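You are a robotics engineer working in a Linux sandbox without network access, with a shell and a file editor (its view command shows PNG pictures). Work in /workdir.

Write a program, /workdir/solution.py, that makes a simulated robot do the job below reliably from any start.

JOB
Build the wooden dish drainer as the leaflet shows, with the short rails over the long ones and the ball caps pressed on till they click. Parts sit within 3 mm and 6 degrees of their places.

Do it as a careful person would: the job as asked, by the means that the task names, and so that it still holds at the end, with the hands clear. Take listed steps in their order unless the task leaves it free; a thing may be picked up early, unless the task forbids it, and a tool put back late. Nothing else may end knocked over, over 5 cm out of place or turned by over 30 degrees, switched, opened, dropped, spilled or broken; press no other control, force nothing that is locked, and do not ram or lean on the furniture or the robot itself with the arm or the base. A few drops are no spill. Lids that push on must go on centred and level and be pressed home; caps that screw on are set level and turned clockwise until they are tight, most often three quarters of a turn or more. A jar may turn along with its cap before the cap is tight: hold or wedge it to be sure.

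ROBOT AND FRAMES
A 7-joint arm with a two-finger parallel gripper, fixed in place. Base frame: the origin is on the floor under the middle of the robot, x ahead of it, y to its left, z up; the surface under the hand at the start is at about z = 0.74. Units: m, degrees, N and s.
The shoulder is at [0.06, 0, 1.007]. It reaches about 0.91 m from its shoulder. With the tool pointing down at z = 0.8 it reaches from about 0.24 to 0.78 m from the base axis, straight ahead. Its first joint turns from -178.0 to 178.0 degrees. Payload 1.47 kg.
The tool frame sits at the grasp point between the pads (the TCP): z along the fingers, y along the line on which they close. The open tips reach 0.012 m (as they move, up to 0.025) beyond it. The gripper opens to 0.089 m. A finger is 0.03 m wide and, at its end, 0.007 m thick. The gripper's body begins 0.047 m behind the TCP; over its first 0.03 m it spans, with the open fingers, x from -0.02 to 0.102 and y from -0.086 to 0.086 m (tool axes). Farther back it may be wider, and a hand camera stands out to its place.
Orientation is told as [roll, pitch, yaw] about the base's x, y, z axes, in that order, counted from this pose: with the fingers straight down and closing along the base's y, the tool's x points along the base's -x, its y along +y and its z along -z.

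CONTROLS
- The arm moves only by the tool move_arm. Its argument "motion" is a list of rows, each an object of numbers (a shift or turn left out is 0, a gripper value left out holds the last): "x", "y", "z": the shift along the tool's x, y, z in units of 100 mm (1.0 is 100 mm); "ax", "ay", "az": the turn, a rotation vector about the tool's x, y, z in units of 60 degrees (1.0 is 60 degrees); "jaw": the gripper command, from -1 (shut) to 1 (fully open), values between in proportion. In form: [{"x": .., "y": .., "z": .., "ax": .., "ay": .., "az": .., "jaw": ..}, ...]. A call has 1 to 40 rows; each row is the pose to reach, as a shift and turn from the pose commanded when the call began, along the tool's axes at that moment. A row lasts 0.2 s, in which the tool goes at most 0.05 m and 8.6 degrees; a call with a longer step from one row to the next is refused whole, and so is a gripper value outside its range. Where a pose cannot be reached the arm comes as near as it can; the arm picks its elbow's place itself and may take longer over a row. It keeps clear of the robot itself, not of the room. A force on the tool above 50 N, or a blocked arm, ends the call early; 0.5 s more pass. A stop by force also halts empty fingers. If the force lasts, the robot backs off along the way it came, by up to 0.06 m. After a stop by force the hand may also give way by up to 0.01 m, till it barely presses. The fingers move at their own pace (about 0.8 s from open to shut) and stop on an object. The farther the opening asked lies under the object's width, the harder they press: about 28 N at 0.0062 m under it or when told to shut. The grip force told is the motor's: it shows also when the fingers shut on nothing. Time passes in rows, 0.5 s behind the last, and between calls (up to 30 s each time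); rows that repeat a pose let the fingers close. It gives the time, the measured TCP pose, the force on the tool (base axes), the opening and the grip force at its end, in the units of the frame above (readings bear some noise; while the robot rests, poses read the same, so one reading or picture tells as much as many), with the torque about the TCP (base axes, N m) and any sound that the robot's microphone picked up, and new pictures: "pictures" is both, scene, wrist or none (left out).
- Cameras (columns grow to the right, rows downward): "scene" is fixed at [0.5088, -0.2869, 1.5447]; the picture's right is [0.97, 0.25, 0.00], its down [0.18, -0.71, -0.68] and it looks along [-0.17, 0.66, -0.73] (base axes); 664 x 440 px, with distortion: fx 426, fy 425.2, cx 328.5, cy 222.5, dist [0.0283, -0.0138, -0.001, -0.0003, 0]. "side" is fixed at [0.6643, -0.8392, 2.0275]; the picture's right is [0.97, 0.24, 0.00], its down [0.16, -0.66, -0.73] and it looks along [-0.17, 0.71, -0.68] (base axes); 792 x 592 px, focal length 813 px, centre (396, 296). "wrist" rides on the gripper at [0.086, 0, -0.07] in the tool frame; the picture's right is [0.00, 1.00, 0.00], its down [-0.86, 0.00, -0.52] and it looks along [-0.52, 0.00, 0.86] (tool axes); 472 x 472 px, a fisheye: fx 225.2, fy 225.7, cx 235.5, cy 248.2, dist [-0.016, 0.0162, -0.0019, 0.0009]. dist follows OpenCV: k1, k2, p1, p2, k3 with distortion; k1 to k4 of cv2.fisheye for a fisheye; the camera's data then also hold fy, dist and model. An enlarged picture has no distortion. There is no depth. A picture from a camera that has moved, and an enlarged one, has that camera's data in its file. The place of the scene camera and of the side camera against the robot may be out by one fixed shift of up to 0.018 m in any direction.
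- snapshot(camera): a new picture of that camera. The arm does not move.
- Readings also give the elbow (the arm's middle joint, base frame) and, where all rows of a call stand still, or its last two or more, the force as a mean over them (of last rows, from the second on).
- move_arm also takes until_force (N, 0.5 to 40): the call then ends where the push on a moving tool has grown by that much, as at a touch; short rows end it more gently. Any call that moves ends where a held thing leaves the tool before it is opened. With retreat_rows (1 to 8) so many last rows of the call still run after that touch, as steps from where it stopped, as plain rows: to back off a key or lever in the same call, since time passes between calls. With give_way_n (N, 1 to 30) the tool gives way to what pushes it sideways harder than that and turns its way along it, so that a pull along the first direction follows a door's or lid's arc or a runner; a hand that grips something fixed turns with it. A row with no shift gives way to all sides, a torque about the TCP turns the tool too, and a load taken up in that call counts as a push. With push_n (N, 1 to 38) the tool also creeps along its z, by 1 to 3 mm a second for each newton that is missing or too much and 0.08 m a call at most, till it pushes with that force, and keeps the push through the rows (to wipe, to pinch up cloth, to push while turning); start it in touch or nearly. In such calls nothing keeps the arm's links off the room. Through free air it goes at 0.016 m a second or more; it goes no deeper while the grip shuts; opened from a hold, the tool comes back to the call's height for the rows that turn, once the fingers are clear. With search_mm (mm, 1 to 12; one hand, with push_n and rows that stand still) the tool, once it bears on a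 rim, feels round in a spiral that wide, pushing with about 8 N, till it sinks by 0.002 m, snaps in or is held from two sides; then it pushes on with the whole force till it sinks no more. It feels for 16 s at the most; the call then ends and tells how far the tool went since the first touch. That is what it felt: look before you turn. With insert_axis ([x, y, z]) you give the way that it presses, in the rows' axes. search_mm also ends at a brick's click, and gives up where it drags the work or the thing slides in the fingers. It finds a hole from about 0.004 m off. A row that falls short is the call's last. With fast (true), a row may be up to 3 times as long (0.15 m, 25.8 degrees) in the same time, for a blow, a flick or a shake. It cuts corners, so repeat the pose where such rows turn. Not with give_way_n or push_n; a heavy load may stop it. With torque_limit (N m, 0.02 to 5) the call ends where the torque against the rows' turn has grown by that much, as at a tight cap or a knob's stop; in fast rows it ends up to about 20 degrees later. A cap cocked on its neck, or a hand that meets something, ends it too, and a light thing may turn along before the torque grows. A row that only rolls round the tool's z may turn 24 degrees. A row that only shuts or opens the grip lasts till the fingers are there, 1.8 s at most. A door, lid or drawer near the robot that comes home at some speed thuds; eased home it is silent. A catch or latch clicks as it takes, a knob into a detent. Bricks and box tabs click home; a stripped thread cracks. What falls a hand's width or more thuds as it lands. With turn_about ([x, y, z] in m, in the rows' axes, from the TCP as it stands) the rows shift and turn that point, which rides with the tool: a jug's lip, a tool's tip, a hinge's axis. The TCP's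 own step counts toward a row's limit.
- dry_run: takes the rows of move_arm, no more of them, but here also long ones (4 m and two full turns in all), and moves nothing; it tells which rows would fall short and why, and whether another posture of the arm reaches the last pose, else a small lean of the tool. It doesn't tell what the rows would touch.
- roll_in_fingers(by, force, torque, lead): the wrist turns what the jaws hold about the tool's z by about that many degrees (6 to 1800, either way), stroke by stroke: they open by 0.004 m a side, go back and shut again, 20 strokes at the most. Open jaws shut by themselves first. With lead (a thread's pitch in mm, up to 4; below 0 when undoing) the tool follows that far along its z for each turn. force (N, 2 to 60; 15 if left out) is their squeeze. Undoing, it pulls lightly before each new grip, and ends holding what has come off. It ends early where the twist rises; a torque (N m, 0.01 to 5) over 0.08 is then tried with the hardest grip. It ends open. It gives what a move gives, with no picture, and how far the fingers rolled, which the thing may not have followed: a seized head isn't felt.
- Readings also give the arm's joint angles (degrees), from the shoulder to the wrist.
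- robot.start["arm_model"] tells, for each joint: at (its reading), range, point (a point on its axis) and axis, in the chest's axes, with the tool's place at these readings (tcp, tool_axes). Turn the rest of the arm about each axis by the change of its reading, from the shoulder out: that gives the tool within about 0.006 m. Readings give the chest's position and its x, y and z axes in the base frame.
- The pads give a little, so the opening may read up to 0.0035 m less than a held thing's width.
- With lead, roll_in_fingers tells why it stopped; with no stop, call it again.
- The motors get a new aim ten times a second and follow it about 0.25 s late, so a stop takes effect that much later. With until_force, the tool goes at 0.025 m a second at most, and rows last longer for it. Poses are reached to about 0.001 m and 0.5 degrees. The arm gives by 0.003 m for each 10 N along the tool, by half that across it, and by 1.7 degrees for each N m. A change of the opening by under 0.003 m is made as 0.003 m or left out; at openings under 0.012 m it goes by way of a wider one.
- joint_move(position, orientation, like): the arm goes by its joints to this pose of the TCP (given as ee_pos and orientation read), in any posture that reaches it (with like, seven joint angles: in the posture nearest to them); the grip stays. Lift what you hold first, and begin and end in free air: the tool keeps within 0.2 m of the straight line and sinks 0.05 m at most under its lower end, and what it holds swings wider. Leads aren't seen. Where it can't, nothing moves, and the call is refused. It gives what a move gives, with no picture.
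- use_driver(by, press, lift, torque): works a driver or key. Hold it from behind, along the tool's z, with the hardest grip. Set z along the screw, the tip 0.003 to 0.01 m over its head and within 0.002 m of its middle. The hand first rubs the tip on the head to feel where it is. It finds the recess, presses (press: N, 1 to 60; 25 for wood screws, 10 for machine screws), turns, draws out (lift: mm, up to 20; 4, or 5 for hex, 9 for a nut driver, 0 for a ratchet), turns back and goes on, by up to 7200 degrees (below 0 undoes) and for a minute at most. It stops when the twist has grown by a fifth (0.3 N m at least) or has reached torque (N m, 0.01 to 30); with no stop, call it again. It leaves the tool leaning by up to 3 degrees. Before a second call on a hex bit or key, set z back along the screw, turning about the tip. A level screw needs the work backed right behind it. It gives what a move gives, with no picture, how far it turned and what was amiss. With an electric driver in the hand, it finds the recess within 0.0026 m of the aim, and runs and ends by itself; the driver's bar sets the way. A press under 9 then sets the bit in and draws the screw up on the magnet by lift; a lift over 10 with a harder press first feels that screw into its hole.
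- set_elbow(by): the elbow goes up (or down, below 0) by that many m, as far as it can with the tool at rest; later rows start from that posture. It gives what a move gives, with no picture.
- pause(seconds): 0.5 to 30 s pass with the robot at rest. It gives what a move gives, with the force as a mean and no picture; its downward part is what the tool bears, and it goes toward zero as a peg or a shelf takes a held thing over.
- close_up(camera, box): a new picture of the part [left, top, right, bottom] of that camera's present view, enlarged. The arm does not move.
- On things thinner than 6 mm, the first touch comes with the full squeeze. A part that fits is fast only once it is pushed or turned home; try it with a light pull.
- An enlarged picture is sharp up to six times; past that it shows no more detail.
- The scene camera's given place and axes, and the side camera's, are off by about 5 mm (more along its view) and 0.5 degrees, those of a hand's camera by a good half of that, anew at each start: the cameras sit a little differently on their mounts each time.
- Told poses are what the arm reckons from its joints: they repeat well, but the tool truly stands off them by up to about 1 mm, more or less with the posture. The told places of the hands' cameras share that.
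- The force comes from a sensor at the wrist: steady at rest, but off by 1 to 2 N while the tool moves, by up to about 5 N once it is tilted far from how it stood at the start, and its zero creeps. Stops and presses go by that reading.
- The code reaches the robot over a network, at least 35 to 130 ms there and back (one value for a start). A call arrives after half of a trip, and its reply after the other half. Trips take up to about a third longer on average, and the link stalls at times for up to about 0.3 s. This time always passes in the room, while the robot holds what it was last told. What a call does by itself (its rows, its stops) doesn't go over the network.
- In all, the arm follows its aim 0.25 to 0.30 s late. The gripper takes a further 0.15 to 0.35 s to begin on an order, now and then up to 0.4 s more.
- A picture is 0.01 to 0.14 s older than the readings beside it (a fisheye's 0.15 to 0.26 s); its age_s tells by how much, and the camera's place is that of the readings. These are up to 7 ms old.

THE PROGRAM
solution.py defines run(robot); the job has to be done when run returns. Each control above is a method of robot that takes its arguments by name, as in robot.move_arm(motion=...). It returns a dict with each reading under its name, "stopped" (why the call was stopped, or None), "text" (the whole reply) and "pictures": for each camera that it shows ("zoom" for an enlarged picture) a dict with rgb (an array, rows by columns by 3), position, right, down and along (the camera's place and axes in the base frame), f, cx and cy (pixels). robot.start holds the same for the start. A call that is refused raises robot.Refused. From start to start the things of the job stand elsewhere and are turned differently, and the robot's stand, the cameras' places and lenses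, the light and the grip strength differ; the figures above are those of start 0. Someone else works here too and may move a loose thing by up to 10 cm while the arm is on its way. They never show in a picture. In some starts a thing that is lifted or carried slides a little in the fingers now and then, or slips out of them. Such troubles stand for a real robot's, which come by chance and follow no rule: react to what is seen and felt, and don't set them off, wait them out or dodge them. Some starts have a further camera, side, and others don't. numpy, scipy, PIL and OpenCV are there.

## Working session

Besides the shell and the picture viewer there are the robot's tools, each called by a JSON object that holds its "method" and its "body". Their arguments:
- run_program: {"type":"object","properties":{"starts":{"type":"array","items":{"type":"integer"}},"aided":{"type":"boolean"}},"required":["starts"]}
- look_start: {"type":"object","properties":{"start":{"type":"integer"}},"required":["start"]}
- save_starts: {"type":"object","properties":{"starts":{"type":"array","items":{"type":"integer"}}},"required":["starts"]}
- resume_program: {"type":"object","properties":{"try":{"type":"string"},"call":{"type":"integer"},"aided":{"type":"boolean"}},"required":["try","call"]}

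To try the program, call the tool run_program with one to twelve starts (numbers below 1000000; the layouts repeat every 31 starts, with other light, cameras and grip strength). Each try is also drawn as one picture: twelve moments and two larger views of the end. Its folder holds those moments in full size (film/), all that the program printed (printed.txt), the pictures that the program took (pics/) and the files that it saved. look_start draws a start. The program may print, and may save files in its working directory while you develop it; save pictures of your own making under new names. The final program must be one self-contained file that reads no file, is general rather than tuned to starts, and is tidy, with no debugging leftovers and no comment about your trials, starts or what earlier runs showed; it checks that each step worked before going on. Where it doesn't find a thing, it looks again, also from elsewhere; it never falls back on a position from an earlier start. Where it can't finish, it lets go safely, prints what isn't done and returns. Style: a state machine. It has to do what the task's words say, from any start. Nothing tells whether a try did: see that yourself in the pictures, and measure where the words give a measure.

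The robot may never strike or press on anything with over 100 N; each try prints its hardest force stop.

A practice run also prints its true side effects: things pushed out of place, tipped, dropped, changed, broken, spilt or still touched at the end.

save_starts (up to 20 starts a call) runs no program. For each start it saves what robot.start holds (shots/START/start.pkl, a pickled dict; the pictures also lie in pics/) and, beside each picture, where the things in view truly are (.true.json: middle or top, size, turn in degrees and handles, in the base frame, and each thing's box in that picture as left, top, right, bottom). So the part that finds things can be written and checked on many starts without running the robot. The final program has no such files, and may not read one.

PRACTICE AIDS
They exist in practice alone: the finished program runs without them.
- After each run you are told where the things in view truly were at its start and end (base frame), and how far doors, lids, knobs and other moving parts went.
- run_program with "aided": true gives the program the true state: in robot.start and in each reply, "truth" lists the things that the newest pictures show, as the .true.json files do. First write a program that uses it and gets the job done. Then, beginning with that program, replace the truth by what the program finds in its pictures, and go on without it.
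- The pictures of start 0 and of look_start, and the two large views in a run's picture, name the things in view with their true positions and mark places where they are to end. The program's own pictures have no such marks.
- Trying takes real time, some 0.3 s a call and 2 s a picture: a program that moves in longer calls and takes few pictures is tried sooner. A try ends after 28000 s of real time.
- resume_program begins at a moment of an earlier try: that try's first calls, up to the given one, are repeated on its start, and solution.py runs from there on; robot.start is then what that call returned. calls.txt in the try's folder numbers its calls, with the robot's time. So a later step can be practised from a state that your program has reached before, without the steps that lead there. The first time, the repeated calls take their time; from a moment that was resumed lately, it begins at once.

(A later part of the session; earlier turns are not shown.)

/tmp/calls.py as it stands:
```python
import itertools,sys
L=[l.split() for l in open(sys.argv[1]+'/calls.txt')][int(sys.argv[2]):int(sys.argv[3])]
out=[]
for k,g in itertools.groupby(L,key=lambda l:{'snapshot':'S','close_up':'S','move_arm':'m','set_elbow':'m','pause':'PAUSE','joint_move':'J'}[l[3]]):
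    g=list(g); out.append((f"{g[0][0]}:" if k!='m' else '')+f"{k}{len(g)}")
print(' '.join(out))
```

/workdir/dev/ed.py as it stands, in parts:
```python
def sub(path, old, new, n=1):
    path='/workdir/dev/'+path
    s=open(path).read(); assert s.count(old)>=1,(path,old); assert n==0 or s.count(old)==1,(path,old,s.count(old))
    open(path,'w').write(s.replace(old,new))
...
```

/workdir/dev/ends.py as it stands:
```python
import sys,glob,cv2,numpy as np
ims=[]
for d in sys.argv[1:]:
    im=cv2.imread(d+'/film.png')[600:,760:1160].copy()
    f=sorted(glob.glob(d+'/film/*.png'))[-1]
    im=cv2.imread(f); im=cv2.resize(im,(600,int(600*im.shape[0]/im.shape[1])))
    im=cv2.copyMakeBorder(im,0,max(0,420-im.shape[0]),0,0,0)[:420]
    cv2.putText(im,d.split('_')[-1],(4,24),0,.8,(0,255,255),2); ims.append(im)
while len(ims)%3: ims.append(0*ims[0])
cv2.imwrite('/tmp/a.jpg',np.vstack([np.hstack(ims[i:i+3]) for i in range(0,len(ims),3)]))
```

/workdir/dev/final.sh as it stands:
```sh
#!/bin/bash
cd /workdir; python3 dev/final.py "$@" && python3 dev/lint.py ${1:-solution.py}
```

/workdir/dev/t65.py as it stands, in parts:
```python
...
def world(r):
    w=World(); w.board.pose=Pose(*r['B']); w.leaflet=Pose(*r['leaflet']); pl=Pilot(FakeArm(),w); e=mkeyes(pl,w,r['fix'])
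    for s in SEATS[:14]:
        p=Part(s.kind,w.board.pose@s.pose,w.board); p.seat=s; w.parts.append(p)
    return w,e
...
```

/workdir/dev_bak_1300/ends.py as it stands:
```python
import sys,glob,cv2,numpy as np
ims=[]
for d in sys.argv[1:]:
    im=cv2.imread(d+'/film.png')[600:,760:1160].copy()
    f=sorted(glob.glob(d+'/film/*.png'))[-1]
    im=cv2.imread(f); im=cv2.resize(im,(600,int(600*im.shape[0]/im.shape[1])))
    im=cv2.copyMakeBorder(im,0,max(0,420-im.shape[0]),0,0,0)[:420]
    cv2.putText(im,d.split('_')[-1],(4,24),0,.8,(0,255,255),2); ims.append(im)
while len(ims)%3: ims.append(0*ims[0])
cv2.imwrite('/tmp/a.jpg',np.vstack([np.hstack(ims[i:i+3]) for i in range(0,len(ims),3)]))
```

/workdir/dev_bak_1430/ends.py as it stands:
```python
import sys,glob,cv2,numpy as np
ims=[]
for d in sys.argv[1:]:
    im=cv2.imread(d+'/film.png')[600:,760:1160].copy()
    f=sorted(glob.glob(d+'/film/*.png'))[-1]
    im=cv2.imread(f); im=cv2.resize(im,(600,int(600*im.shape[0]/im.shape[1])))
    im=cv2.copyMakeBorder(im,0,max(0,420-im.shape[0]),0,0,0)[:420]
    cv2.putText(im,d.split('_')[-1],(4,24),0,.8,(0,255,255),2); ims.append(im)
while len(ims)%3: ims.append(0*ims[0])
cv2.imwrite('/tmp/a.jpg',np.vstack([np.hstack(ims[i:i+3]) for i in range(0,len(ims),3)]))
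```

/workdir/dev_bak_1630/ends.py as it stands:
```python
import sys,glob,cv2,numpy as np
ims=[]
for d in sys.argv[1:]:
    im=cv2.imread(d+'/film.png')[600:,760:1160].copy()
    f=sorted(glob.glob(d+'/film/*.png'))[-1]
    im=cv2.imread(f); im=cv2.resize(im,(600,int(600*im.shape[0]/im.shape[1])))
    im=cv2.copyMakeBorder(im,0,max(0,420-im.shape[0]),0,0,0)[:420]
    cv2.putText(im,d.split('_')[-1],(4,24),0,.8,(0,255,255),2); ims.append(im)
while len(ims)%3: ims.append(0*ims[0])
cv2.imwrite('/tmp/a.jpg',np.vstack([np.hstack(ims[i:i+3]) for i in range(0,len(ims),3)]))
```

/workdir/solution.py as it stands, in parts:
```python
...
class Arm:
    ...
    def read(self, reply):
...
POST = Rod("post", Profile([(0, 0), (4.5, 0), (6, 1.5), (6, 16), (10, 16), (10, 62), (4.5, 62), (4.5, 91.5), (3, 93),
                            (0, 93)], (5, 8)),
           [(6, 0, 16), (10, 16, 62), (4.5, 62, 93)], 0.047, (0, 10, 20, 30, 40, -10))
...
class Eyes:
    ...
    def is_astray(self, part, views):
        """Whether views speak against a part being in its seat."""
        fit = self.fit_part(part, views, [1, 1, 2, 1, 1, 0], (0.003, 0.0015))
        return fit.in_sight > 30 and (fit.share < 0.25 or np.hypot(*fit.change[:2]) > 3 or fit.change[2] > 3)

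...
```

```bash
cd /workdir; cat dev/ed.py; sed -n 440,460p dev/s8_job.py; sed -n 1,520p solution.py
```

```text
def sub(path, old, new, n=1):
    path='/workdir/dev/'+path
    s=open(path).read(); assert s.count(old)>=1,(path,old); assert n==0 or s.count(old)==1,(path,old,s.count(old))
    open(path,'w').write(s.replace(old,new))
def between(path,a,b,new):
    path='/workdir/dev/'+path
    s=open(path).read(); i=s.index(a); j=s.index(b,i+1) if b else len(s); open(path,'w').write(s[:i]+new+s[j:])
            self.rest, self.jams = pilot.plan_rest(), 1
        return self.set_down if self.rest else self.carry

    def inspect(self):
        """Looks the finished drainer over from three sides, and goes back to a peg or pot that is out of place."""
        world = self.world
        self.inspections += 1
        views = self.eyes.circle(world.board.pose(0.05 * Z), 0.27)
        self.eyes.track(world.board, views)
        astray = [part for part in world.parts if part.seat and self.eyes.is_astray(part, views)]
        unpinned = [part for part in astray if part.kind in (PEG, POT)]
        if unpinned and self.inspections < self.INSPECTIONS:
            for part in unpinned:
                part.seat, part.status = None, ROUGH
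            return self.choose
        self.flaws += [f"a {part.kind.name} seems out of place" for part in astray]
        return self.withdraw

    def give_up(self):
        """Sets down what the hand holds: on a free spot if there is a way to one, or else straight below."""
        arm, pilot = self.arm, self.pilot
"""Builds the wooden dish drainer in the leaflet's order: pegs, posts, long rails, short rails, ball caps, pot.

Everything is found with the wrist camera, by fitting the kit's shapes to edges in the pictures.
`Job`, at the end of the file, is the state machine:

    find_board -> survey -> choose -> ... -> choose -> inspect -> withdraw -> report

    fitting a part:        approach -> pick -> carry -> align -> insert or feel_in -> release (-> press_cap)
    a loose or lost part:  (hunt ->) study
    a part lying badly:    approach -> push, or approach -> pick -> set_down; then study
    after a setback:       recover; after too many, give_up -> withdraw -> report
"""
from collections import namedtuple
from contextlib import suppress

import cv2
import numpy as np
from scipy import ndimage
from scipy.optimize import least_squares
from scipy.spatial.transform import Rotation

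X, Y, Z = np.eye(3)


# ---------------------------------------------------------------- geometry

def unit(v):
    return v / (np.linalg.norm(v, axis=-1, keepdims=True) + 1e-12)


def wrap(degrees):
    return (degrees + 180.0) % 360.0 - 180.0


def turn(axis, degrees):
    """Rotation matrix (or stack of them) about a unit axis."""
    return Rotation.from_rotvec(np.multiply.outer(degrees, axis), degrees=True).as_matrix()


def bearing(v):
    return np.degrees(np.arctan2(v[..., 1], v[..., 0]))


def level(degrees):
    """Horizontal unit vector with that bearing."""
    a = np.radians(degrees)
    return np.stack([np.cos(a), np.sin(a), np.zeros_like(a)], -1)


def angle_between(a, b):
    return np.degrees(np.arccos(np.clip(np.sum(unit(a) * unit(b), -1), -1, 1)))


def at_height(p, z):
    return np.array([p[0], p[1], z])


def axes_along(axis):
    """A frame with its z along an axis and its y level."""
    side = unit(np.cross(Z, axis) + 1e-7 * Y)
    return np.column_stack([np.cross(side, axis), side, axis])


def tool_axes(heading, lean=0.0):
    """Tool pointing down, its x along `heading`, the fingers leaning that way by `lean` degrees."""
    return turn(Z, heading) @ np.diag([1.0, -1.0, -1.0]) @ turn(Y, lean)


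class Pose:
    """A rigid placement; `a @ b` chains two, `a(points)` maps points."""

    def __init__(self, p=(0, 0, 0), R=None):
        self.p = np.array(p, float)
        self.R = np.eye(3) if R is None else np.array(R, float)

    @staticmethod
    def flat(x, y, z, yaw):
        return Pose((x, y, z), turn(Z, yaw))

    def __call__(self, points):
        return np.asarray(points) @ self.R.T + self.p

    def __matmul__(self, other):
        product = self.R @ other.R
        return Pose(self(other.p), 1.5 * product - 0.5 * product @ product.T @ product)  # stays orthonormal

    def inverse(self):
        return Pose(-self.R.T @ self.p, self.R.T)

    def shifted(self, by):
        return Pose(self.p + by, self.R)

    def nudged(self, step):
        """Moved along its own axes by step[:3] (mm) and turned about them by step[3:] (degrees)."""
        return self @ Pose(step[:3] / 1000, Rotation.from_rotvec(step[3:], degrees=True).as_matrix())

    def gap_to(self, other):
        """Distance and angle to another pose."""
        angle = Rotation.from_matrix(self.R.T @ other.R).magnitude()
        return np.linalg.norm(self.p - other.p), np.degrees(angle)

    @property
    def yaw(self):
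        return bearing(self.R[:, 0])


# ---------------------------------------------------------------- pictures

class View:
    """A picture with its camera. `fix` corrects the camera's told place (see Pose.nudged)."""

    def __init__(self, picture, fix):
        self.rgb = picture["rgb"].astype(np.float32)
        self.height, self.width = self.rgb.shape[:2]
        axes = np.array([picture[k] for k in ("right", "down", "along")]).T
        self.told = Pose(picture["position"], Rotation.from_matrix(axes).as_matrix())
        self.pose = self.told.nudged(fix)
        self.focal = np.array([picture["f"], picture.get("fy", picture["f"])])
        self.centre = np.array([picture["cx"], picture["cy"]])
        self.model = picture.get("model")
        self.dist = picture.get("dist")
        self.screens = []

    @property
    def eye(self):
        return self.pose.p

    def project(self, points):
        q = (np.asarray(points) - self.eye) @ self.pose.R
        xy, depth = q[..., :2], q[..., 2:]
        if self.model == "fisheye":
            radius = np.linalg.norm(xy, axis=-1, keepdims=True) + 1e-12
            theta = np.minimum(np.arctan2(radius, depth), 1.7)
            xy = xy / radius * theta * np.polyval([*self.dist[::-1], 1], theta ** 2)
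        else:
            xy = np.clip(xy / np.maximum(depth, 1e-6), -20, 20)
            if self.model:
                k1, k2, p1, p2, k3 = self.dist
                r2 = np.minimum(np.sum(xy ** 2, -1, keepdims=True), 1.5)
                slant = np.array([p2, p1])
                xy = xy * (np.polyval([k3, k2, k1, 1], r2) + 2 * (xy @ slant)[..., None]) + r2 * slant
        return xy * self.focal + self.centre

    def rays(self, pixels):
        """Unit rays (base frame) through pixels."""
        xy = (np.asarray(pixels, float) - self.centre) / self.focal
        if self.model == "fisheye":
            radius = np.linalg.norm(xy, axis=-1, keepdims=True) + 1e-12
            theta = radius
            for _ in range(5):
                theta = radius / np.polyval([*self.dist[::-1], 1], theta ** 2)
            q = np.concatenate([xy / radius * np.sin(theta), np.cos(theta)], -1)
        else:
            if self.model:
                xy = cv2.undistortPoints(xy.reshape(-1, 1, 2), np.eye(3), np.array(self.dist)).reshape(xy.shape)
            q = np.concatenate([xy, np.ones_like(xy[..., :1])], -1)
        return unit(q) @ self.pose.R.T

    def on_plane(self, pixels, z):
        rays = self.rays(pixels)
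        return self.eye + rays * (z - self.eye[2]) / np.minimum(rays[..., 2:], -1e-6)

    def inside(self, pixels):
        ok = np.all((pixels >= 1) & (pixels <= [self.width - 2, self.height - 2]), -1)
        if self.model == "fisheye":
            ok &= np.linalg.norm((pixels - self.centre) / self.focal, axis=-1) < 1.08
        return ok

    def lookup(self, pixels, image):
        """Values of an image of the picture's size at pixels; NaN outside the picture."""
        count = pixels.size // 2
        rows = np.zeros((count // 1024 + 1, 1024, 2), np.float32)
        rows.reshape(-1, 2)[:count] = pixels.reshape(-1, 2)
        values = cv2.remap(image, rows, None, cv2.INTER_LINEAR).reshape(-1, *image.shape[2:])[:count]
        values = values.reshape(pixels.shape[:-1] + image.shape[2:])
        values[~self.inside(pixels)] = np.nan
        return values

    def sample(self, points):
        return self.lookup(self.project(points), self.rgb)

    def pixel_size(self, point):
        """Width in metres that one pixel covers at a point."""
        d = np.asarray(point) - self.eye
        slant = 1.0 if self.model == "fisheye" else np.maximum(unit(d) @ self.pose.R[:, 2], 0.2) ** 1.5
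        return np.linalg.norm(d, axis=-1) * slant / self.focal[0]

    def hidden(self, points):
        """Which points lie behind something that is known to stand in the way."""
        blocked = np.zeros(points.shape[:-1], bool)
        for box in self.screens:
            blocked |= box.hides(self.eye, points)
        return blocked


# ---------------------------------------------------------------- solids and edge models

class Box:
    """An oriented box, used both as an obstacle and as something that blocks the view."""

    def __init__(self, pose, low, high):
        low, high = np.array(low, float), np.array(high, float)
        self.pose = pose @ Pose((low + high) / 2)
        self.half = np.abs(high - low) / 2

    def moved(self, pose):
        return Box(pose @ self.pose, -self.half, self.half)

    def distance(self, points):
        q = np.abs((points - self.pose.p) @ self.pose.R) - self.half
        return np.linalg.norm(np.maximum(q, 0), axis=-1) + np.minimum(q.max(-1), 0)

    def wires(self, count):
        """Points along the box's twelve edges."""
        lines = np.array([[(t, a, b) for t in np.linspace(-1, 1, count)] for a in (1, -1) for b in (1, -1)])
        return self.pose(np.vstack([np.roll(lines, k, -1) for k in range(3)]).reshape(-1, 3) * self.half)

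    def entry(self, eye, points):
        """The share of the way from `eye` to each point that is covered when the box is met, or else 1."""
        start, way = (eye - self.pose.p) @ self.pose.R, (points - eye) @ self.pose.R + 1e-12
        a, b = (-self.half - start) / way, (self.half - start) / way
        enter, leave = np.minimum(a, b).max(-1), np.maximum(a, b).min(-1)
        return np.where((0 < enter) & (enter < leave), enter.clip(0, 1), 1)

    def hides(self, eye, points, slack=0.002):
        return self.entry(eye, points) < 1 - slack / np.linalg.norm(points - eye, axis=-1)


BRIGHT, DARK, EITHER = 1.0, -1.0, 0.0


def edge_rows(points, tangents, outward, sign):
    """Edge samples as rows: point, tangent, outward direction, and whether the inside is BRIGHT or DARK."""
    points, tangents, outward = np.broadcast_arrays(points, tangents, outward)
    return np.column_stack([points, tangents, outward, np.full(len(points), sign)])


def line_edges(a, b, outward, sign, spacing):
    a, b = np.array(a, float), np.array(b, float)
    count = max(2, int(np.linalg.norm(b - a) / spacing))
    return edge_rows(a + np.outer((np.arange(count) + 0.5) / count, b - a), unit(b - a), outward, sign)


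def arc_edges(centre, radius, sign, count=16, middle=0.0, span=360.0):
    angles = middle + span * ((np.arange(count) + 0.5) / count - 0.5)
    return edge_rows(np.array(centre) + radius * level(angles), level(angles + 90), level(angles), sign)


def rectangle_edges(length, width, z, sign, spacing, corner=0.002):
    a, b = length / 2, width / 2
    sides = [line_edges((corner - a, s * b, z), (a - corner, s * b, z), s * Y, sign, spacing) for s in (1, -1)]
    ends = [line_edges((s * a, corner - b, z), (s * a, b - corner, z), s * X, sign, spacing) for s in (1, -1)]
    return np.vstack(sides + ends)


def place_edges(edges, pose):
    return np.column_stack([pose(edges[:, :3]), edges[:, 3:6] @ pose.R.T, edges[:, 6:9] @ pose.R.T, edges[:, 9]])


class Profile:
    """A turned shape: (radius, z) corners in mm, from the middle of its foot round to the axis again.

    `creases` are the corners whose circles also show where they are not part of the outline.
    """

    def __init__(self, corners, creases):
        self.corners = np.array(corners, float) / 1000
        self.creases = creases
        self.steps = np.diff(self.corners, axis=0)
        self.normals = unit(self.steps[:, ::-1] * [1, -1])
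        self.radius, self.height = self.corners.max(0)
        self.solid = np.zeros((500, 140), np.uint8)
        cv2.fillPoly(self.solid, [np.round(self.corners * 4000 + [0, 4]).astype(np.int32)], 1)
        self.solid = cv2.erode(self.solid, np.ones((3, 3)))

    def edges(self, eye):
        """The edges that show from `eye`, given in the shape's own frame."""
        facing, away = bearing(eye), np.hypot(eye[0], eye[1]) + 1e-9
        rows = [self._circle(i, eye) for i in range(1, len(self.corners) - 1)]
        for (radius, z), step, (out, up) in zip(self.corners, self.steps, self.normals):
            cosine = (radius * out - (eye[2] - z) * up) / (away * out) if out > 0.05 else 2.0
            if abs(cosine) < 1 and np.hypot(*step) > 0.003:
                for side in level(facing + np.array([-1, 1]) * np.degrees(np.arccos(cosine))):
                    start = radius * side + z * Z
                    rows.append(line_edges(start, start + step[0] * side + step[1] * Z, side, EITHER, 0.003))
        edges = np.vstack(rows)
        probes = edges[:, :3] + np.geomspace(0.001, 0.08, 24)[:, None, None] * unit(eye - edges[:, :3])
        cells = np.round(np.array([probes[..., 2] * 4000 + 4, np.hypot(probes[..., 0], probes[..., 1]) * 4000]))
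        return edges[~ndimage.map_coordinates(self.solid, cells, order=0).any(0)]

    def _circle(self, i, eye):
        radius, z = self.corners[i]
        edges = arc_edges(z * Z, radius, EITHER, int(np.clip(3000 * radius, 24, 60)))
        sight = unit(eye - edges[:, :3])
        flat = np.column_stack([np.sum(sight * edges[:, 6:9], 1), sight[:, 2]])
        shown = np.sum(flat @ self.normals[i - 1:i + 1].T > 0, 1)
        clear = np.linalg.norm(np.cross(sight, edges[:, 3:6]), axis=1) > 0.3
        return edges[clear & ((shown == 1) | ((shown == 2) & (i in self.creases)))]


# ---------------------------------------------------------------- finding and fitting

def ground_grid(centre, half, z, step):
    """Points of a level square, rows along y and columns along x."""
    ticks = np.arange(-half, half + step / 2, step)
    x, y = np.meshgrid(centre[0] + ticks, centre[1] + ticks)
    return np.stack([x, y, np.full_like(x, z)], -1)


def slope_map(views, grid, tint):
    """Direction of the brightness slope over a level grid, its strength saturating at 1 in each view."""
    total, weight = 0, 0
    for view in views:
        grey = np.log(view.sample(grid) @ tint + 12)
        grey[view.hidden(grid)] = np.nan
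        slope = np.nan_to_num(np.dstack(np.gradient(grey)[::-1])).astype(np.float32)
        slope = cv2.GaussianBlur(slope, (0, 0), 0.7)
        trust = (np.isfinite(grey) / view.pixel_size(grid) ** 2)[..., None]
        total = total + trust * slope / (np.linalg.norm(slope, axis=-1, keepdims=True) + 0.04)
        weight = weight + trust
    return cv2.GaussianBlur((total / (weight + 1e-9)).astype(np.float32), (0, 0), 0.6)


def search_flat(views, edges, z, centre, half, yaws, step=0.0025, count=1, tint=(0, 0.5, 0.5)):
    """The best placements (score, pose) of a model of level edges within `half` of `centre`."""
    size = int(np.linalg.norm(edges[:, :2], axis=1).max() / step) + 2
    scores = 0
    for height in np.unique(edges[:, 2]):
        grid = ground_grid(centre, half + size * step, z + height, step)
        slope, layer = slope_map(views, grid, np.array(tint, np.float32)), []
        for yaw in yaws:
            turned = place_edges(edges[edges[:, 2] == height], Pose(R=turn(Z, yaw)))
            cells = np.round(turned[:, :2] / step).astype(int) + size
            pattern = np.zeros((2 * size + 1, 2 * size + 1, 2), np.float32)
            np.add.at(pattern, (cells[:, 1], cells[:, 0]), -turned[:, 9:] * turned[:, 6:8] / len(edges))
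            layer.append(cv2.matchTemplate(slope, pattern, cv2.TM_CCORR))
        scores = scores + np.array(layer)
    best, which = np.max(scores, 0), np.argmax(scores, 0)
    found = []
    for _ in range(count):
        row, col = np.unravel_index(np.argmax(best), best.shape)
        x, y, _ = grid[row + size, col + size]
        found.append((float(best[row, col]), Pose.flat(x, y, z, yaws[which[row, col]])))
        cv2.circle(best, (int(col), int(row)), int(0.02 / step), -1.0, -1)
    return found


def observe_edges(view, edges, reach):
    """Looks across each placed edge sample for the nearest strong edge in the picture.

    Returns which samples are in sight, which of those showed an edge, and where the edges were seen.
    """
    points, tangents = edges[:, :3], edges[:, 3:6]
    across = unit(np.cross(tangents, points - view.eye))
    across *= np.sign(np.sum(across * edges[:, 6:9], -1, keepdims=True) + 1e-9)
    pixel = view.pixel_size(points)
    step = np.maximum(pixel * 0.6, reach / 14)
    ticks = np.arange(-18, 19)
    probes = points[:, None] + (step[:, None] * ticks)[..., None] * across[:, None]
    slide = (np.maximum(pixel, 0.0002)[:, None] * tangents)[:, None]
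    profile = np.mean([view.sample(probes + k * slide) for k in (-1, 0, 1)], 0)
    in_sight = ~np.isnan(profile[:, 12:-12]).any((1, 2)) & ~view.hidden(points)
    profile = np.where(np.isnan(profile), np.nan_to_num(profile[:, 18:19]), profile)
    slope = ndimage.gaussian_filter1d(profile, 1.5, axis=1, order=1)
    slope /= ndimage.gaussian_filter1d(profile, 8, axis=1) + 20
    strength = np.where(edges[:, 9:] == EITHER, np.sqrt(np.mean(slope ** 2, -1)), -edges[:, 9:] * slope.mean(-1))
    offsets = np.abs(ticks) * step[:, None] / np.maximum(reach, 2 * pixel)[:, None]
    peaks = (strength >= np.roll(strength, 1, 1)) & (strength > np.roll(strength, -1, 1)) & (offsets <= 1)
    merit = np.where(peaks, np.sqrt(np.maximum(strength, 0)) * (1 - 0.5 * offsets ** 2), 0)
    k = np.clip(np.argmax(merit, 1), 1, len(ticks) - 2)
    rows = np.arange(len(edges))
    before, top, after = (strength[rows, k + d] for d in (-1, 0, 1))
    shift = ticks[k] + np.clip((before - after) / (2 * (before - 2 * top + after) - 1e-9), -0.5, 0.5)
    seen = in_sight & (merit[rows, k] > 0) & (top > 0.009)
    return in_sight, seen, points + (shift * step)[:, None] * across


def edge_errors(eye, rays, edges):
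    """How far each ray passes from its edge, in mm."""
    return np.sum(unit(np.cross(edges[:, 3:6], rays)) * (edges[:, :3] - eye), -1) * 1000


class Fit:
    """Fits an edge model to pictures.

    `model(eye)` gives the edges in the thing's frame; `spread` is how far (mm, degrees) the pose may be off
    along and about the axes of `frame` (by default its own), with 0 for what is known.
    """

    def __init__(self, model, pose, views, spread, reaches, frame=None):
        spread = np.array(spread, float)
        free = spread > 0
        frame = pose if frame is None else frame
        mount = frame.inverse() @ pose
        change = np.zeros(6)

        def posed(values):
            change[free] = values
            return frame.nudged(change) @ mount

        def errors(values):
            guess = posed(values)
            return np.concatenate([edge_errors(view.eye, rays, place_edges(edges, guess)) / noise
                                   for view, edges, rays, noise in self.sightings])

        values = np.zeros(free.sum())
        for reach in reaches:
            self.pose = posed(values)
            self.in_sight = self._observe(model, views, reach)
            for _ in range(4):
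                now = errors(values)
                slopes = np.array([errors(values + 0.01 * d) - now for d in np.eye(len(values))]).T / 0.01
                weights = 1 / (1 + (now / 1.5) ** 2) / 4
                stiffness = slopes.T @ (slopes * weights[:, None]) + np.diag(spread[free] ** -2.0)
                values = values - np.linalg.solve(stiffness, slopes.T @ (weights * now) + values / spread[free] ** 2)
        self.pose = posed(values)
        self.change = change
        self.doubt = np.zeros(6)
        self.doubt[free] = np.sqrt(np.diag(np.linalg.inv(stiffness)))
        self.support = int(np.sum(np.abs(errors(values)) < 2))
        self.share = self.support / max(self.in_sight, 12)

    def _observe(self, model, views, reach):
        self.sightings, total = [], 0
        for view in views:
            edges = model(self.pose.inverse()(view.eye))
            in_sight, seen, points = observe_edges(view, place_edges(edges, self.pose), reach)
            noise = 1000 * np.maximum(view.pixel_size(points[seen]) * 0.3, max(reach / 8, 0.00012))
            self.sightings.append((view, edges[seen], unit(points[seen] - view.eye), noise))
            total += in_sight.sum()
        return total


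# ---------------------------------------------------------------- the arm

UPPER_ARM, FOREARM, FOREARM_KINK, WRIST_OFFSET, HAND_LENGTH = 0.2977, 0.3512, 12.75, 0.076, 0.247
FULL_GAP = 0.0889
POINTING_DOWN = np.diag([-1.0, 1.0, -1.0])


def tip_reach(gap):
    """How far the finger tips stand beyond the TCP at an opening."""
    return np.sqrt(0.055 ** 2 - (gap / 2 - 0.009) ** 2) - 0.030


def hand_boxes(gap):
    """The hand's solids in the tool frame, fingers first."""
    tip, inner, here = tip_reach(gap), gap / 2, Pose()
    boxes = []
    for s in (1, -1):
        boxes += [Box(here, (-0.016, s * inner, tip - 0.011), (0.016, s * (inner + 0.0075), tip)),
                  Box(here, (-0.016, s * inner, tip - 0.038), (0.016, s * (inner + 0.015), tip - 0.010))]
    for s in (1, -1):
        boxes += [Box(here, (-0.018, s * (inner + 0.004), tip - 0.055), (0.018, s * (inner + 0.026), tip - 0.036)),
                  Box(here, (-0.016, s * (inner + 0.004), -0.085), (0.016, s * (0.056 + gap / 3), tip - 0.052))]
    return boxes + [Box(here, (-0.021, -0.052, -0.080), (0.021, 0.052, -0.046)),
                    Box(here, (-0.038, -0.052, -0.170), (0.038, 0.052, -0.080)),
                    Box(here, (-0.064, -0.020, -0.120), (-0.030, 0.020, -0.076)),
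                    Box(here, (0.068, -0.020, -0.105), (0.110, 0.020, -0.046)),
                    Box(here, (0.030, -0.010, -0.135), (0.090, 0.010, -0.085))]


def skin(boxes, spacing=0.011):
    """Points spread over the surfaces of boxes."""
    points = []
    for box in boxes:
        ticks = [np.linspace(-h, h, max(2, int(np.ceil(2 * h / spacing)) + 1)) for h in box.half]
        grid = np.stack(np.meshgrid(*ticks), -1).reshape(-1, 3)
        points.append(box.pose(grid[np.any(np.isclose(np.abs(grid), box.half), 1)]))
    return np.vstack(points)


class Posture:
    """How the arm stands, with its elbow up, for a tool pose."""

    def __init__(self, shoulder, pose):
        axis = pose.R[:, 2]
        self.flange = pose.p - HAND_LENGTH * axis
        forearm = unit((self.flange - shoulder) * [1, 1, 0])
        for _ in range(6):
            offset = unit(forearm - (forearm @ axis) * axis)
            self.wrist = self.flange - WRIST_OFFSET * offset
            way = self.wrist - shoulder
            self.span = np.linalg.norm(way)
            out = unit(way * [1, 1, 0])
            cosine = (UPPER_ARM ** 2 + self.span ** 2 - FOREARM ** 2) / (2 * UPPER_ARM * self.span)
            rise = np.arcsin(way[2] / self.span) + np.arccos(np.clip(cosine, -1, 1))
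            self.elbow = shoulder + UPPER_ARM * (np.cos(rise) * out + np.sin(rise) * Z)
            dip = np.arctan2((self.wrist - self.elbow)[2], (self.wrist - self.elbow) @ out) - np.radians(FOREARM_KINK)
            forearm = np.cos(dip) * out + np.sin(dip) * Z
        self.bend = np.degrees(np.arccos(forearm @ axis))
        self.swivel = np.degrees(np.arccos(np.clip(np.cross(axis, offset) @ np.cross(out, Z), -1, 1)))
        self.roll = np.degrees(np.arctan2(-offset @ pose.R[:, 1], offset @ pose.R[:, 0]))

    @property
    def easy(self):
        """Within reach and well away from the joints' limits and the wrist's dead point."""
        return 0.19 < self.span < 0.636 and 18 < self.bend < 150 and self.swivel < 85 and abs(self.roll) < 155

    @property
    def possible(self):
        """Good enough to pass through."""
        return 0.17 < self.span < 0.647 and 10 < self.bend < 160 and self.swivel < 100 and abs(self.roll) < 168

    def spine(self):
        """Points along the middle of the wrist and forearm."""
        return np.vstack([np.linspace(self.flange, self.wrist, 3), np.linspace(self.wrist, self.elbow, 6)])


class Arm:
    """Moves the tool in the base frame and keeps the latest readings."""

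    def __init__(self, robot):
        self.robot = robot
        self.shoulder = np.array(robot.start["chest position"]) + robot.start["arm_model"]["point"][1]
        self.jaw, self.clicked = 1.0, False
        self.read(robot.start)
        self.aim = self.pose

    def read(self, reply):
```

```bash
cd /workdir; python3 - <<'E'
exec(open('/workdir/dev/ed.py').read())
sub('s8_job.py','''        """Looks the finished drainer over from three sides, and goes back to a peg or pot that is out of place."""
''','''        """Looks the finished drainer over from three sides, and goes back to a peg or pot that is out of place.

        The posts are covered by now, so the rails and caps that they bear speak for them.
        """
''')
sub('s8_job.py','''        astray = [part for part in world.parts if part.seat and self.eyes.is_astray(part, views)]
''','''        shown = [part for part in world.parts if part.seat and part.kind is not POST]
        astray = [part for part in shown if self.eyes.is_astray(part, views)]
''')
E
dev/final.sh; diff final_v5.py solution.py; cp solution.py final_v6.py
grep -n -i -E "\b(start [0-9]|trial|debug|todo|earlier run|truth|open\(|pickle|print\()" solution.py; sed -n '/def circle/,/def find_base/p;/def measure/,/^class Job/p' solution.py | head -150
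```

```text
2430 lines
2382c2382,2385
<         """Looks the finished drainer over from three sides, and goes back to a peg or pot that is out of place."""
---
>         """Looks the finished drainer over from three sides, and goes back to a peg or pot that is out of place.
> 
>         The posts are covered by now, so the rails and caps that they bear speak for them.
>         """
2387c2390,2391
<         astray = [part for part in world.parts if part.seat and self.eyes.is_astray(part, views)]
---
>         shown = [part for part in world.parts if part.seat and part.kind is not POST]
>         astray = [part for part in shown if self.eyes.is_astray(part, views)]
2425:        print(f"Not done: {'; '.join(self.flaws)}." if self.flaws else "The dish drainer is built.")
    def circle(self, target, distance, sought=None, closely=False):
        """Wide views of a target from three sides; if `closely`, each is followed by close views of `sought`."""
        views = []
        for _ in range(3):
            self.pilot.travel(self.vantage(target, views, distance, sought), None if self.pilot.load else FULL_GAP)
            wide = self.wide()
            views.append(wide)
            if closely:
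                views += [self.close(wide, points, 0.015) for points in self.spot(sought, wide)]
        return views

    def spot(self, part, wide):
        """The points of a part to enlarge. A ball is first looked up in the wide view, as it may have rolled."""
        balls = self.balls([wide], part.middle, 0.03, part) if part.kind is CAP else []
        if balls:
            part.pose = CAP.pose_at(balls[0], Z)
        return part.ends()

    def calibrate(self, views):
        """Finds how the camera really sits on the hand, from views of the board from several sides.

        The board is first looked up in each view alone, as the views do not agree yet.
        """
        board = self.world.board.pose
        places = [self.find_base(self.world.board, [view], board.p, 0.024, board.yaw + np.arange(-3, 4))[1].pose
                  for view in views]
        for reach in (0.003, 0.003, 0.0015):
            sightings = []
            for view, place in zip(views, places):
                _, seen, points = observe_edges(view, place_edges(BOARD_EDGES, place), reach)
                noise = 2000 * np.maximum(view.pixel_size(points[seen]) * 0.3, reach / 8)
                sightings.append((view.told, BOARD_EDGES[seen], unit(points[seen] - view.eye) @ view.pose.R, noise))

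            def moved_board(values):
                return board.nudged(np.array([values[6], values[7], 0, 0, 0, values[8]]))

            def errors(values):
                found = [values[:6] / [3, 3, 3, 0.3, 0.3, 0.3]]
                for told, edges, rays, noise in sightings:
                    camera, placed = told.nudged(values[:6]), place_edges(edges, moved_board(values))
                    found.append(edge_errors(camera.p, rays @ camera.R.T, placed) / noise)
                return np.concatenate(found)

            values = least_squares(errors, np.r_[self.fix, 0, 0, 0], loss="soft_l1").x
            self.fix, board = values[:6], moved_board(values)
            places = [board] * len(views)
            for view in views:
                view.pose = view.told.nudged(self.fix)
        self.world.board.pose = board

    def agreement(self, views):
        """The share of the board's edges that show just where they should, in the worst of some views."""
        return min(Fit(lambda eye: BOARD_EDGES, self.world.board.pose, [view], [0.1, 0.1, 0, 0, 0, 0], (0.001,)).share
                   for view in views)

    def find_leaflet(self, views):
        """Where the leaflet stands behind the board. Several depths are tried: a printed line looks like its foot."""
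        middle = self.world.board.pose.p
        heading = bearing(middle - self.arm.shoulder)
        rough = search_flat(self.unscreen(views), LEAFLET_EDGES, LEAFLET_FOOT, middle + 0.22 * level(heading), 0.25,
                            heading + np.arange(-150, -29, 3), 0.005, tint=(0, 0, 1))[0][1]
        fits = [Fit(lambda eye: LEAFLET_EDGES, rough @ Pose(depth * Y), views, [6, 6, 0, 0, 0, 2],
                    (0.008, 0.004, 0.002)) for depth in (-0.012, -0.006, 0.0, 0.006)]
        return max(fits, key=lambda fit: fit.support).pose

    def find_base(self, base, views, centre, half, yaws=range(0, 360, 3)):
    def measure(self, part, views):
        """Just how a roughly known part stands or lies, as a guess; None if it is not there."""
        is_cap = part.kind is CAP
        searched = [view for view in self.screen(views, part) if (view.model is None) == is_cap]
        swing = 8 if is_cap else 3
        spread, reaches = [3, 3, 3, swing, swing, 0 if part.kind.is_round else 2], (0.003, 0.0015, 0.001)[is_cap:]
        fits = [(guess, Fit(guess.kind.edges, guess.pose, views, spread, reaches, Pose(guess.middle, guess.pose.R)))
                for guess in self.search(part, searched, part.middle, 0.004 if is_cap else 0.02, 4)]
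        (merit, kind, _), fit = max(fits, key=lambda option: option[0].merit + 0.5 * option[1].share)
        for guess in self.socketed(part, views, part.middle, 0.015):
            if guess.merit > max(0.28, 0.85 * fit.share):
                return guess
        if merit < 0.3 or fit.share < (0.3 if kind.is_round else 0.4):
            return None
        middle, axis = fit.pose(kind.middle), fit.pose.R @ kind.axis
        axis = -axis if kind.is_reversible and axis[2] < 0 else axis
        is_upright = kind.is_round and angle_between(axis, Z) < (8 if is_cap else 2)
        return Guess(merit, kind, kind.pose_at(middle, Z if is_upright else axis))

    def balls(self, views, centre, half, *sought):
        """The middles of the ball caps within `half` of `centre`: on the ground, on a fitted rail or on a pin."""
        points = ground_grid(centre, half, 0.0, 0.003).reshape(-1, 3)
        points[:, 2] = self.world.floor().ground(points) + CAP.width / 2
        perched = [pose(CAP.middle) for pose in self.world.sockets(CAP, centre, half)]
        for rail in self.world.fitted_rails():
            top = rail.pose(ground_grid(np.zeros(3), rail.kind.length / 2, rail.kind.height, 0.003).reshape(-1, 3))
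            top = top[(rail.boxes()[0].distance(top) < 0.001) & np.all(np.abs(top - centre)[:, :2] < half, 1)]
            perched.append(top + CAP.width / 2 * Z)
        return find_balls(self.clues(views, *sought), np.vstack([points] + perched))


# ---------------------------------------------------------------- the job

class Job:
```

{"method": "run_program", "body": {"starts": [245,246,248,249,250,251]}}

```text
start 245: the program ran to its end; ended at 1268 s after 669 calls; force stops 0; side effects: none; picture: runs/062_start245/film.png
truly, at the start (base frame, m): drilled drainer board middle [0.443, 0.426, 0.752], turned -39.0 degrees; plate peg middle [0.569, 0.223, 0.807], turned -45.0 degrees; plate peg middle [0.619, 0.173, 0.807], turned -45.0 degrees; plate peg middle [0.668, 0.124, 0.807], turned -45.0 degrees; plate peg middle [0.612, 0.265, 0.807], turned -45.0 degrees; plate peg middle [0.661, 0.216, 0.807], turned -45.0 degrees; plate peg middle [0.711, 0.166, 0.807], turned -45.0 degrees; corner post middle [0.656, 0.334, 0.8], turned -45.0 degrees; corner post middle [0.697, 0.293, 0.8], turned -45.0 degrees; corner post middle [0.738, 0.252, 0.8], turned -45.0 degrees; corner post middle [0.779, 0.211, 0.8], turned -45.0 degrees; long rail middle [0.11, 0.736, 0.767], turned 39.0 degrees; short rail middle [0.145, 0.693, 0.767], turned 39.0 degrees; long rail middle [0.181, 0.649, 0.767], turned 39.0 degrees; short rail middle [0.216, 0.606, 0.767], turned 39.0 degrees; cutlery pot middle [0.596, 0.087, 0.807], turned 75.0 degrees
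truly, at the end (base frame, m): drilled drainer board middle [0.443, 0.426, 0.752], turned -39.0 degrees; plate peg middle [0.434, 0.485, 0.801], turned 36.0 degrees; plate peg middle [0.35, 0.45, 0.801], turned -24.0 degrees; plate peg middle [0.418, 0.395, 0.801], turned 53.0 degrees; plate peg middle [0.4, 0.513, 0.801], turned -24.0 degrees; plate peg middle [0.468, 0.458, 0.801], turned -69.0 degrees; plate peg middle [0.383, 0.423, 0.801], turned 51.0 degrees; corner post middle [0.405, 0.589, 0.794], turned 69.0 degrees; corner post middle [0.61, 0.423, 0.794], turned 36.0 degrees; corner post middle [0.276, 0.43, 0.794], turned 20.0 degrees; corner post middle [0.482, 0.264, 0.794], turned 39.0 degrees; long rail middle [0.379, 0.348, 0.815], turned 141.0 degrees; short rail middle [0.546, 0.344, 0.825], turned 51.0 degrees; long rail middle [0.508, 0.506, 0.815], turned 141.0 degrees; short rail middle [0.341, 0.509, 0.825], turned 51.0 degrees; cutlery pot middle [0.5, 0.381, 0.801], turned 15.0 degrees
The dish drainer is built.

start 246: the program ran to its end; ended at 965 s after 525 calls; force stops 0; side effects: none; picture: runs/062_start246/film.png
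truly, at the start (base frame, m): drilled drainer board middle [0.528, 0.009, 0.752], turned -88.0 degrees; plate peg middle [0.46, -0.245, 0.807], turned -90.0 degrees; plate peg middle [0.46, -0.315, 0.807], turned -90.0 degrees; plate peg middle [0.46, -0.385, 0.807], turned -90.0 degrees; plate peg middle [0.52, -0.245, 0.807], turned -90.0 degrees; plate peg middle [0.52, -0.315, 0.807], turned -90.0 degrees; plate peg middle [0.52, -0.385, 0.807], turned -90.0 degrees; corner post middle [0.6, -0.228, 0.8], turned -90.0 degrees; corner post middle [0.6, -0.286, 0.8], turned -90.0 degrees; corner post middle [0.6, -0.344, 0.8], turned -90.0 degrees; corner post middle [0.6, -0.402, 0.8], turned -90.0 degrees; long rail middle [0.457, 0.425, 0.767], turned -1.0 degrees; short rail middle [0.456, 0.369, 0.767], turned -1.0 degrees; long rail middle [0.456, 0.313, 0.767], turned -1.0 degrees; short rail middle [0.455, 0.257, 0.767], turned -1.0 degrees; cutlery pot middle [0.37, -0.375, 0.807], turned -90.0 degrees
truly, at the end (base frame, m): drilled drainer board middle [0.528, 0.009, 0.752], turned -88.0 degrees; plate peg middle [0.566, 0.054, 0.801], turned 2.0 degrees; plate peg middle [0.484, 0.095, 0.801], turned -28.0 degrees; plate peg middle [0.488, 0.007, 0.801], turned -118.0 degrees; plate peg middle [0.564, 0.098, 0.801], turned -42.0 degrees; plate peg middle [0.567, 0.01, 0.801], turned -117.0 degrees; plate peg middle [0.486, 0.051, 0.801], turned 2.0 degrees; corner post middle [0.625, 0.145, 0.794], turned 33.0 degrees; corner post middle [0.635, -0.119, 0.794], turned -73.0 degrees; corner post middle [0.421, 0.137, 0.794], turned 3.0 degrees; corner post middle [0.431, -0.127, 0.794], turned -73.0 degrees; long rail middle [0.426, 0.005,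 0.815], turned -88.0 degrees; short rail middle [0.533, -0.123, 0.825], turned 2.0 degrees; long rail middle [0.63, 0.013, 0.815], turned -88.0 degrees; short rail middle [0.522, 0.141, 0.825], turned 2.0 degrees; cutlery pot middle [0.53, -0.064, 0.801], turned -133.0 degrees
The dish drainer is built.

start 248: the program ran to its end; ended at 1048 s after 546 calls; force stops 0; side effects: none; picture: runs/062_start248/film.png
truly, at the start (base frame, m): drilled drainer board middle [0.341, 0.489, 0.752], turned -40.0 degrees; plate peg middle [0.463, 0.258, 0.807], turned -45.0 degrees; plate peg middle [0.513, 0.208, 0.807], turned -45.0 degrees; plate peg middle [0.562, 0.159, 0.807], turned -45.0 degrees; plate peg middle [0.506, 0.3, 0.807], turned -45.0 degrees; plate peg middle [0.555, 0.251, 0.807], turned -45.0 degrees; plate peg middle [0.605, 0.201, 0.807], turned -45.0 degrees; corner post middle [0.55, 0.369, 0.8], turned -45.0 degrees; corner post middle [0.591, 0.328, 0.8], turned -45.0 degrees; corner post middle [0.632, 0.287, 0.8], turned -45.0 degrees; corner post middle [0.673, 0.246, 0.8], turned -45.0 degrees; long rail middle [-0.01, 0.739, 0.767], turned 59.0 degrees; short rail middle [0.038, 0.71, 0.767], turned 59.0 degrees; long rail middle [0.086, 0.681, 0.767], turned 59.0 degrees; short rail middle [0.134, 0.652, 0.767], turned 59.0 degrees; cutlery pot middle [0.482, 0.121, 0.807], turned 156.0 degrees
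truly, at the end (base frame, m): drilled drainer board middle [0.341, 0.489, 0.752], turned -40.0 degrees; plate peg middle [0.333, 0.547, 0.801], turned 33.0 degrees; plate peg middle [0.248, 0.515, 0.801], turned -25.0 degrees; plate peg middle [0.315, 0.458, 0.801], turned 50.0 degrees; plate peg middle [0.3, 0.576, 0.801], turned -10.0 degrees; plate peg middle [0.367, 0.519, 0.801], turned 35.0 degrees; plate peg middle [0.282, 0.487, 0.801], turned 65.0 degrees; corner post middle [0.306, 0.652, 0.794], turned 51.0 degrees; corner post middle [0.508, 0.482, 0.794], turned -10.0 degrees; corner post middle [0.175, 0.496, 0.794], turned 139.0 degrees; corner post middle [0.376, 0.326, 0.794], turned -10.0 degrees; long rail middle [0.275, 0.411, 0.815], turned 140.0 degrees; short rail middle [0.442, 0.404, 0.825], turned 49.0 degrees; long rail middle [0.407, 0.567, 0.815], turned 140.0 degrees; short rail middle [0.24, 0.574, 0.825], turned 50.0 degrees; cutlery pot middle [0.396, 0.442, 0.801], turned -80.0 degrees
The dish drainer is built.

start 249: the program ran to its end; ended at 1062 s after 558 calls; force stops 0; side effects: none; picture: runs/062_start249/film.png
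truly, at the start (base frame, m): drilled drainer board middle [0.413, 0.015, 0.752], turned -90.0 degrees; plate peg middle [0.41, -0.245, 0.807], turned -90.0 degrees; plate peg middle [0.41, -0.315, 0.807], turned -90.0 degrees; plate peg middle [0.41, -0.385, 0.807], turned -90.0 degrees; plate peg middle [0.47, -0.245, 0.807], turned -90.0 degrees; plate peg middle [0.47, -0.315, 0.807], turned -90.0 degrees; plate peg middle [0.47, -0.385, 0.807], turned -90.0 degrees; corner post middle [0.55, -0.228, 0.8], turned -90.0 degrees; corner post middle [0.55, -0.286, 0.8], turned -90.0 degrees; corner post middle [0.55, -0.344, 0.8], turned -90.0 degrees; corner post middle [0.55, -0.402, 0.8], turned -90.0 degrees; long rail middle [0.448, 0.392, 0.767], turned 3.0 degrees; short rail middle [0.451, 0.336, 0.767], turned 3.0 degrees; long rail middle [0.454, 0.28, 0.767], turned 3.0 degrees; short rail middle [0.456, 0.224, 0.767], turned 3.0 degrees; cutlery pot middle [0.315, -0.346, 0.807], turned -175.0 degrees
truly, at the end (base frame, m): drilled drainer board middle [0.412, 0.015, 0.752], turned -90.0 degrees; plate peg middle [0.452, 0.103, 0.801], turned -45.0 degrees; plate peg middle [0.452, 0.015, 0.801], turned 0.0 degrees; plate peg middle [0.372, 0.059, 0.801], turned 1.0 degrees; plate peg middle [0.452, 0.059, 0.801], turned 0.0 degrees; plate peg middle [0.372, 0.103, 0.801], turned -45.0 degrees; plate peg middle [0.372, 0.015, 0.801], turned 15.0 degrees; corner post middle [0.514, 0.148, 0.794], turned 1.0 degrees; corner post middle [0.516, -0.116, 0.794], turned -30.0 degrees; corner post middle [0.309, 0.146, 0.794], turned 91.0 degrees; corner post middle [0.312, -0.118, 0.794], turned -75.0 degrees; long rail middle [0.311, 0.014, 0.815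], turned 90.0 degrees; short rail middle [0.414, -0.118, 0.825], turned 0.0 degrees; long rail middle [0.515, 0.016, 0.815], turned -90.0 degrees; short rail middle [0.411, 0.147, 0.825], turned 0.0 degrees; cutlery pot middle [0.412, -0.057, 0.801], turned 155.0 degrees
The dish drainer is built.

start 250: the program ran to its end; ended at 867 s after 480 calls; force stops 0; side effects: none; picture: runs/062_start250/film.png
truly, at the start (base frame, m): drilled drainer board middle [0.526, 0.03, 0.752], turned -93.0 degrees; plate peg middle [0.46, -0.195, 0.807], turned -90.0 degrees; plate peg middle [0.46, -0.265, 0.807], turned -90.0 degrees; plate peg middle [0.46, -0.335, 0.807], turned -90.0 degrees; plate peg middle [0.52, -0.195, 0.807], turned -90.0 degrees; plate peg middle [0.52, -0.265, 0.807], turned -90.0 degrees; plate peg middle [0.52, -0.335, 0.807], turned -90.0 degrees; corner post middle [0.6, -0.178, 0.8], turned -90.0 degrees; corner post middle [0.6, -0.236, 0.8], turned -90.0 degrees; corner post middle [0.6, -0.294, 0.8], turned -90.0 degrees; corner post middle [0.6, -0.352, 0.8], turned -90.0 degrees; long rail middle [0.467, 0.478, 0.767], turned 4.0 degrees; short rail middle [0.472, 0.422, 0.767], turned 4.0 degrees; long rail middle [0.476, 0.367, 0.767], turned 4.0 degrees; short rail middle [0.481, 0.311, 0.767], turned 4.0 degrees; cutlery pot middle [0.369, -0.3, 0.807], turned 162.0 degrees
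truly, at the end (base frame, m): drilled drainer board middle [0.526, 0.03, 0.752], turned -93.0 degrees; plate peg middle [0.568, 0.072, 0.801], turned -3.0 degrees; plate peg middle [0.49, 0.12, 0.801], turned -63.0 degrees; plate peg middle [0.486, 0.032, 0.801], turned 12.0 degrees; plate peg middle [0.57, 0.116, 0.801], turned -48.0 degrees; plate peg middle [0.566, 0.028, 0.801], turned -3.0 degrees; plate peg middle [0.488, 0.076, 0.801], turned -3.0 degrees; corner post middle [0.635, 0.156, 0.794], turned -3.0 degrees; corner post middle [0.621, -0.107, 0.794], turned -33.0 degrees; corner post middle [0.431, 0.167, 0.794], turned 90.0 degrees; corner post middle [0.417, -0.097, 0.794], turned -78.0 degrees; long rail middle [0.424, 0.036, 0.815], turned -93.0 degrees; short rail middle [0.52, -0.102, 0.825], turned -3.0 degrees; long rail middle [0.629, 0.025, 0.815], turned -93.0 degrees; short rail middle [0.533, 0.161, 0.825], turned -3.0 degrees; cutlery pot middle [0.522, -0.042, 0.801], turned 113.0 degrees
The dish drainer is built.

start 251: the program ran to its end; ended at 1030 s after 560 calls; force stops 0; side effects: none; picture: runs/062_start251/film.png
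truly, at the start (base frame, m): drilled drainer board middle [0.47, 0.407, 0.752], turned -35.0 degrees; plate peg middle [0.605, 0.187, 0.807], turned -45.0 degrees; plate peg middle [0.654, 0.138, 0.807], turned -45.0 degrees; plate peg middle [0.704, 0.088, 0.807], turned -45.0 degrees; plate peg middle [0.647, 0.23, 0.807], turned -45.0 degrees; plate peg middle [0.697, 0.18, 0.807], turned -45.0 degrees; plate peg middle [0.746, 0.131, 0.807], turned -45.0 degrees; corner post middle [0.692, 0.298, 0.8], turned -45.0 degrees; corner post middle [0.733, 0.257, 0.8], turned -45.0 degrees; corner post middle [0.774, 0.216, 0.8], turned -45.0 degrees; corner post middle [0.815, 0.175, 0.8], turned -45.0 degrees; long rail middle [0.148, 0.663, 0.767], turned 39.0 degrees; short rail middle [0.184, 0.62, 0.767], turned 39.0 degrees; long rail middle [0.219, 0.576, 0.767], turned 39.0 degrees; short rail middle [0.254, 0.532, 0.767], turned 39.0 degrees; cutlery pot middle [0.633, 0.032, 0.807], turned -45.0 degrees
truly, at the end (base frame, m): drilled drainer board middle [0.47, 0.407, 0.752], turned -35.0 degrees; plate peg middle [0.457, 0.465, 0.801], turned 55.0 degrees; plate peg middle [0.375, 0.425, 0.801], turned -5.0 degrees; plate peg middle [0.447, 0.374, 0.801], turned -80.0 degrees; plate peg middle [0.421, 0.491, 0.801], turned -5.0 degrees; plate peg middle [0.493, 0.44, 0.801], turned -77.0 degrees; plate peg middle [0.411, 0.4, 0.801], turned -80.0 degrees; corner post middle [0.421, 0.567, 0.794], turned 55.0 degrees; corner post middle [0.637, 0.415, 0.794], turned -4.0 degrees; corner post middle [0.303, 0.4, 0.794], turned -50.0 degrees; corner post middle [0.519, 0.248, 0.794], turned 25.0 degrees; long rail middle [0.411, 0.324, 0.815],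 turned 145.0 degrees; short rail middle [0.578, 0.332, 0.825], turned 55.0 degrees; long rail middle [0.529, 0.491, 0.815], turned 145.0 degrees; short rail middle [0.362, 0.483, 0.825], turned 55.0 degrees; cutlery pot middle [0.529, 0.366, 0.801], turned -81.0 degrees
The dish drainer is built.
```

```bash
cd /workdir; for r in runs/062_start*; do echo $r $(grep pause $r/calls.txt | cut -d' ' -f1); done; python3 dev/ends.py runs/062_start*; python3 /tmp/calls.py runs/062_start245 200 670
```

```text
runs/062_start245 232 249 268 297 298 327 328 450 463
runs/062_start246 306 318
runs/062_start248
runs/062_start249 393
runs/062_start250
runs/062_start251 516 517
201:S3 m5 209:S2 m2 213:S3 m6 222:S3 m7 232:PAUSE1 m3 236:S3 m10 249:PAUSE1 m2 252:S3 m13 268:PAUSE1 m6 275:S3 m1 279:S3 m2 284:S3 m1 288:S3 m6 297:PAUSE2 m2 301:S1 m1 303:S1 m1 305:S1 m1 307:S3 m1 311:S3 m2 316:S3 m1 320:S3 m4 327:PAUSE2 m2 331:S1 m1 333:S1 m1 335:S1 m1 337:S3 m1 341:S3 m1 345:S3 m1 349:S3 m5 357:S3 m5 365:S3 m2 370:S3 m7 380:S3 m5 388:S3 m2 393:S3 m5 401:S3 m5 409:S3 m2 414:S3 m5 422:S3 m5 430:S3 m2 435:S2 m1 438:S2 m1 441:S2 m1 444:S2 m4 450:PAUSE1 m3 454:S2 m2 458:S2 m1 461:S2 463:PAUSE1 m3 467:S1 m1 469:S1 m1 471:S1 m1 473:S2 m1 476:S2 m1 479:S2 m2 483:S2 m5 490:S3 m16 509:S2 m1 512:S2 m1 515:S2 m1 518:S2 m5 525:S3 m16 544:S1 m1 546:S1 m2 549:S1 m1 551:S2 m1 554:S2 m1 557:S2 m1 560:S2 m5 567:S3 m21 591:S1 m1 593:S1 m1 595:S1 m1 597:S2 m1 600:S2 m1 603:S2 m1 606:S2 m5 613:S3 m19 635:S2 m1 638:S2 m2 642:S2 m2 646:S2 m5 653:S3 m5 661:S2 m1 664:S1 m1 666:S1 m1 668:S1 m1
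```

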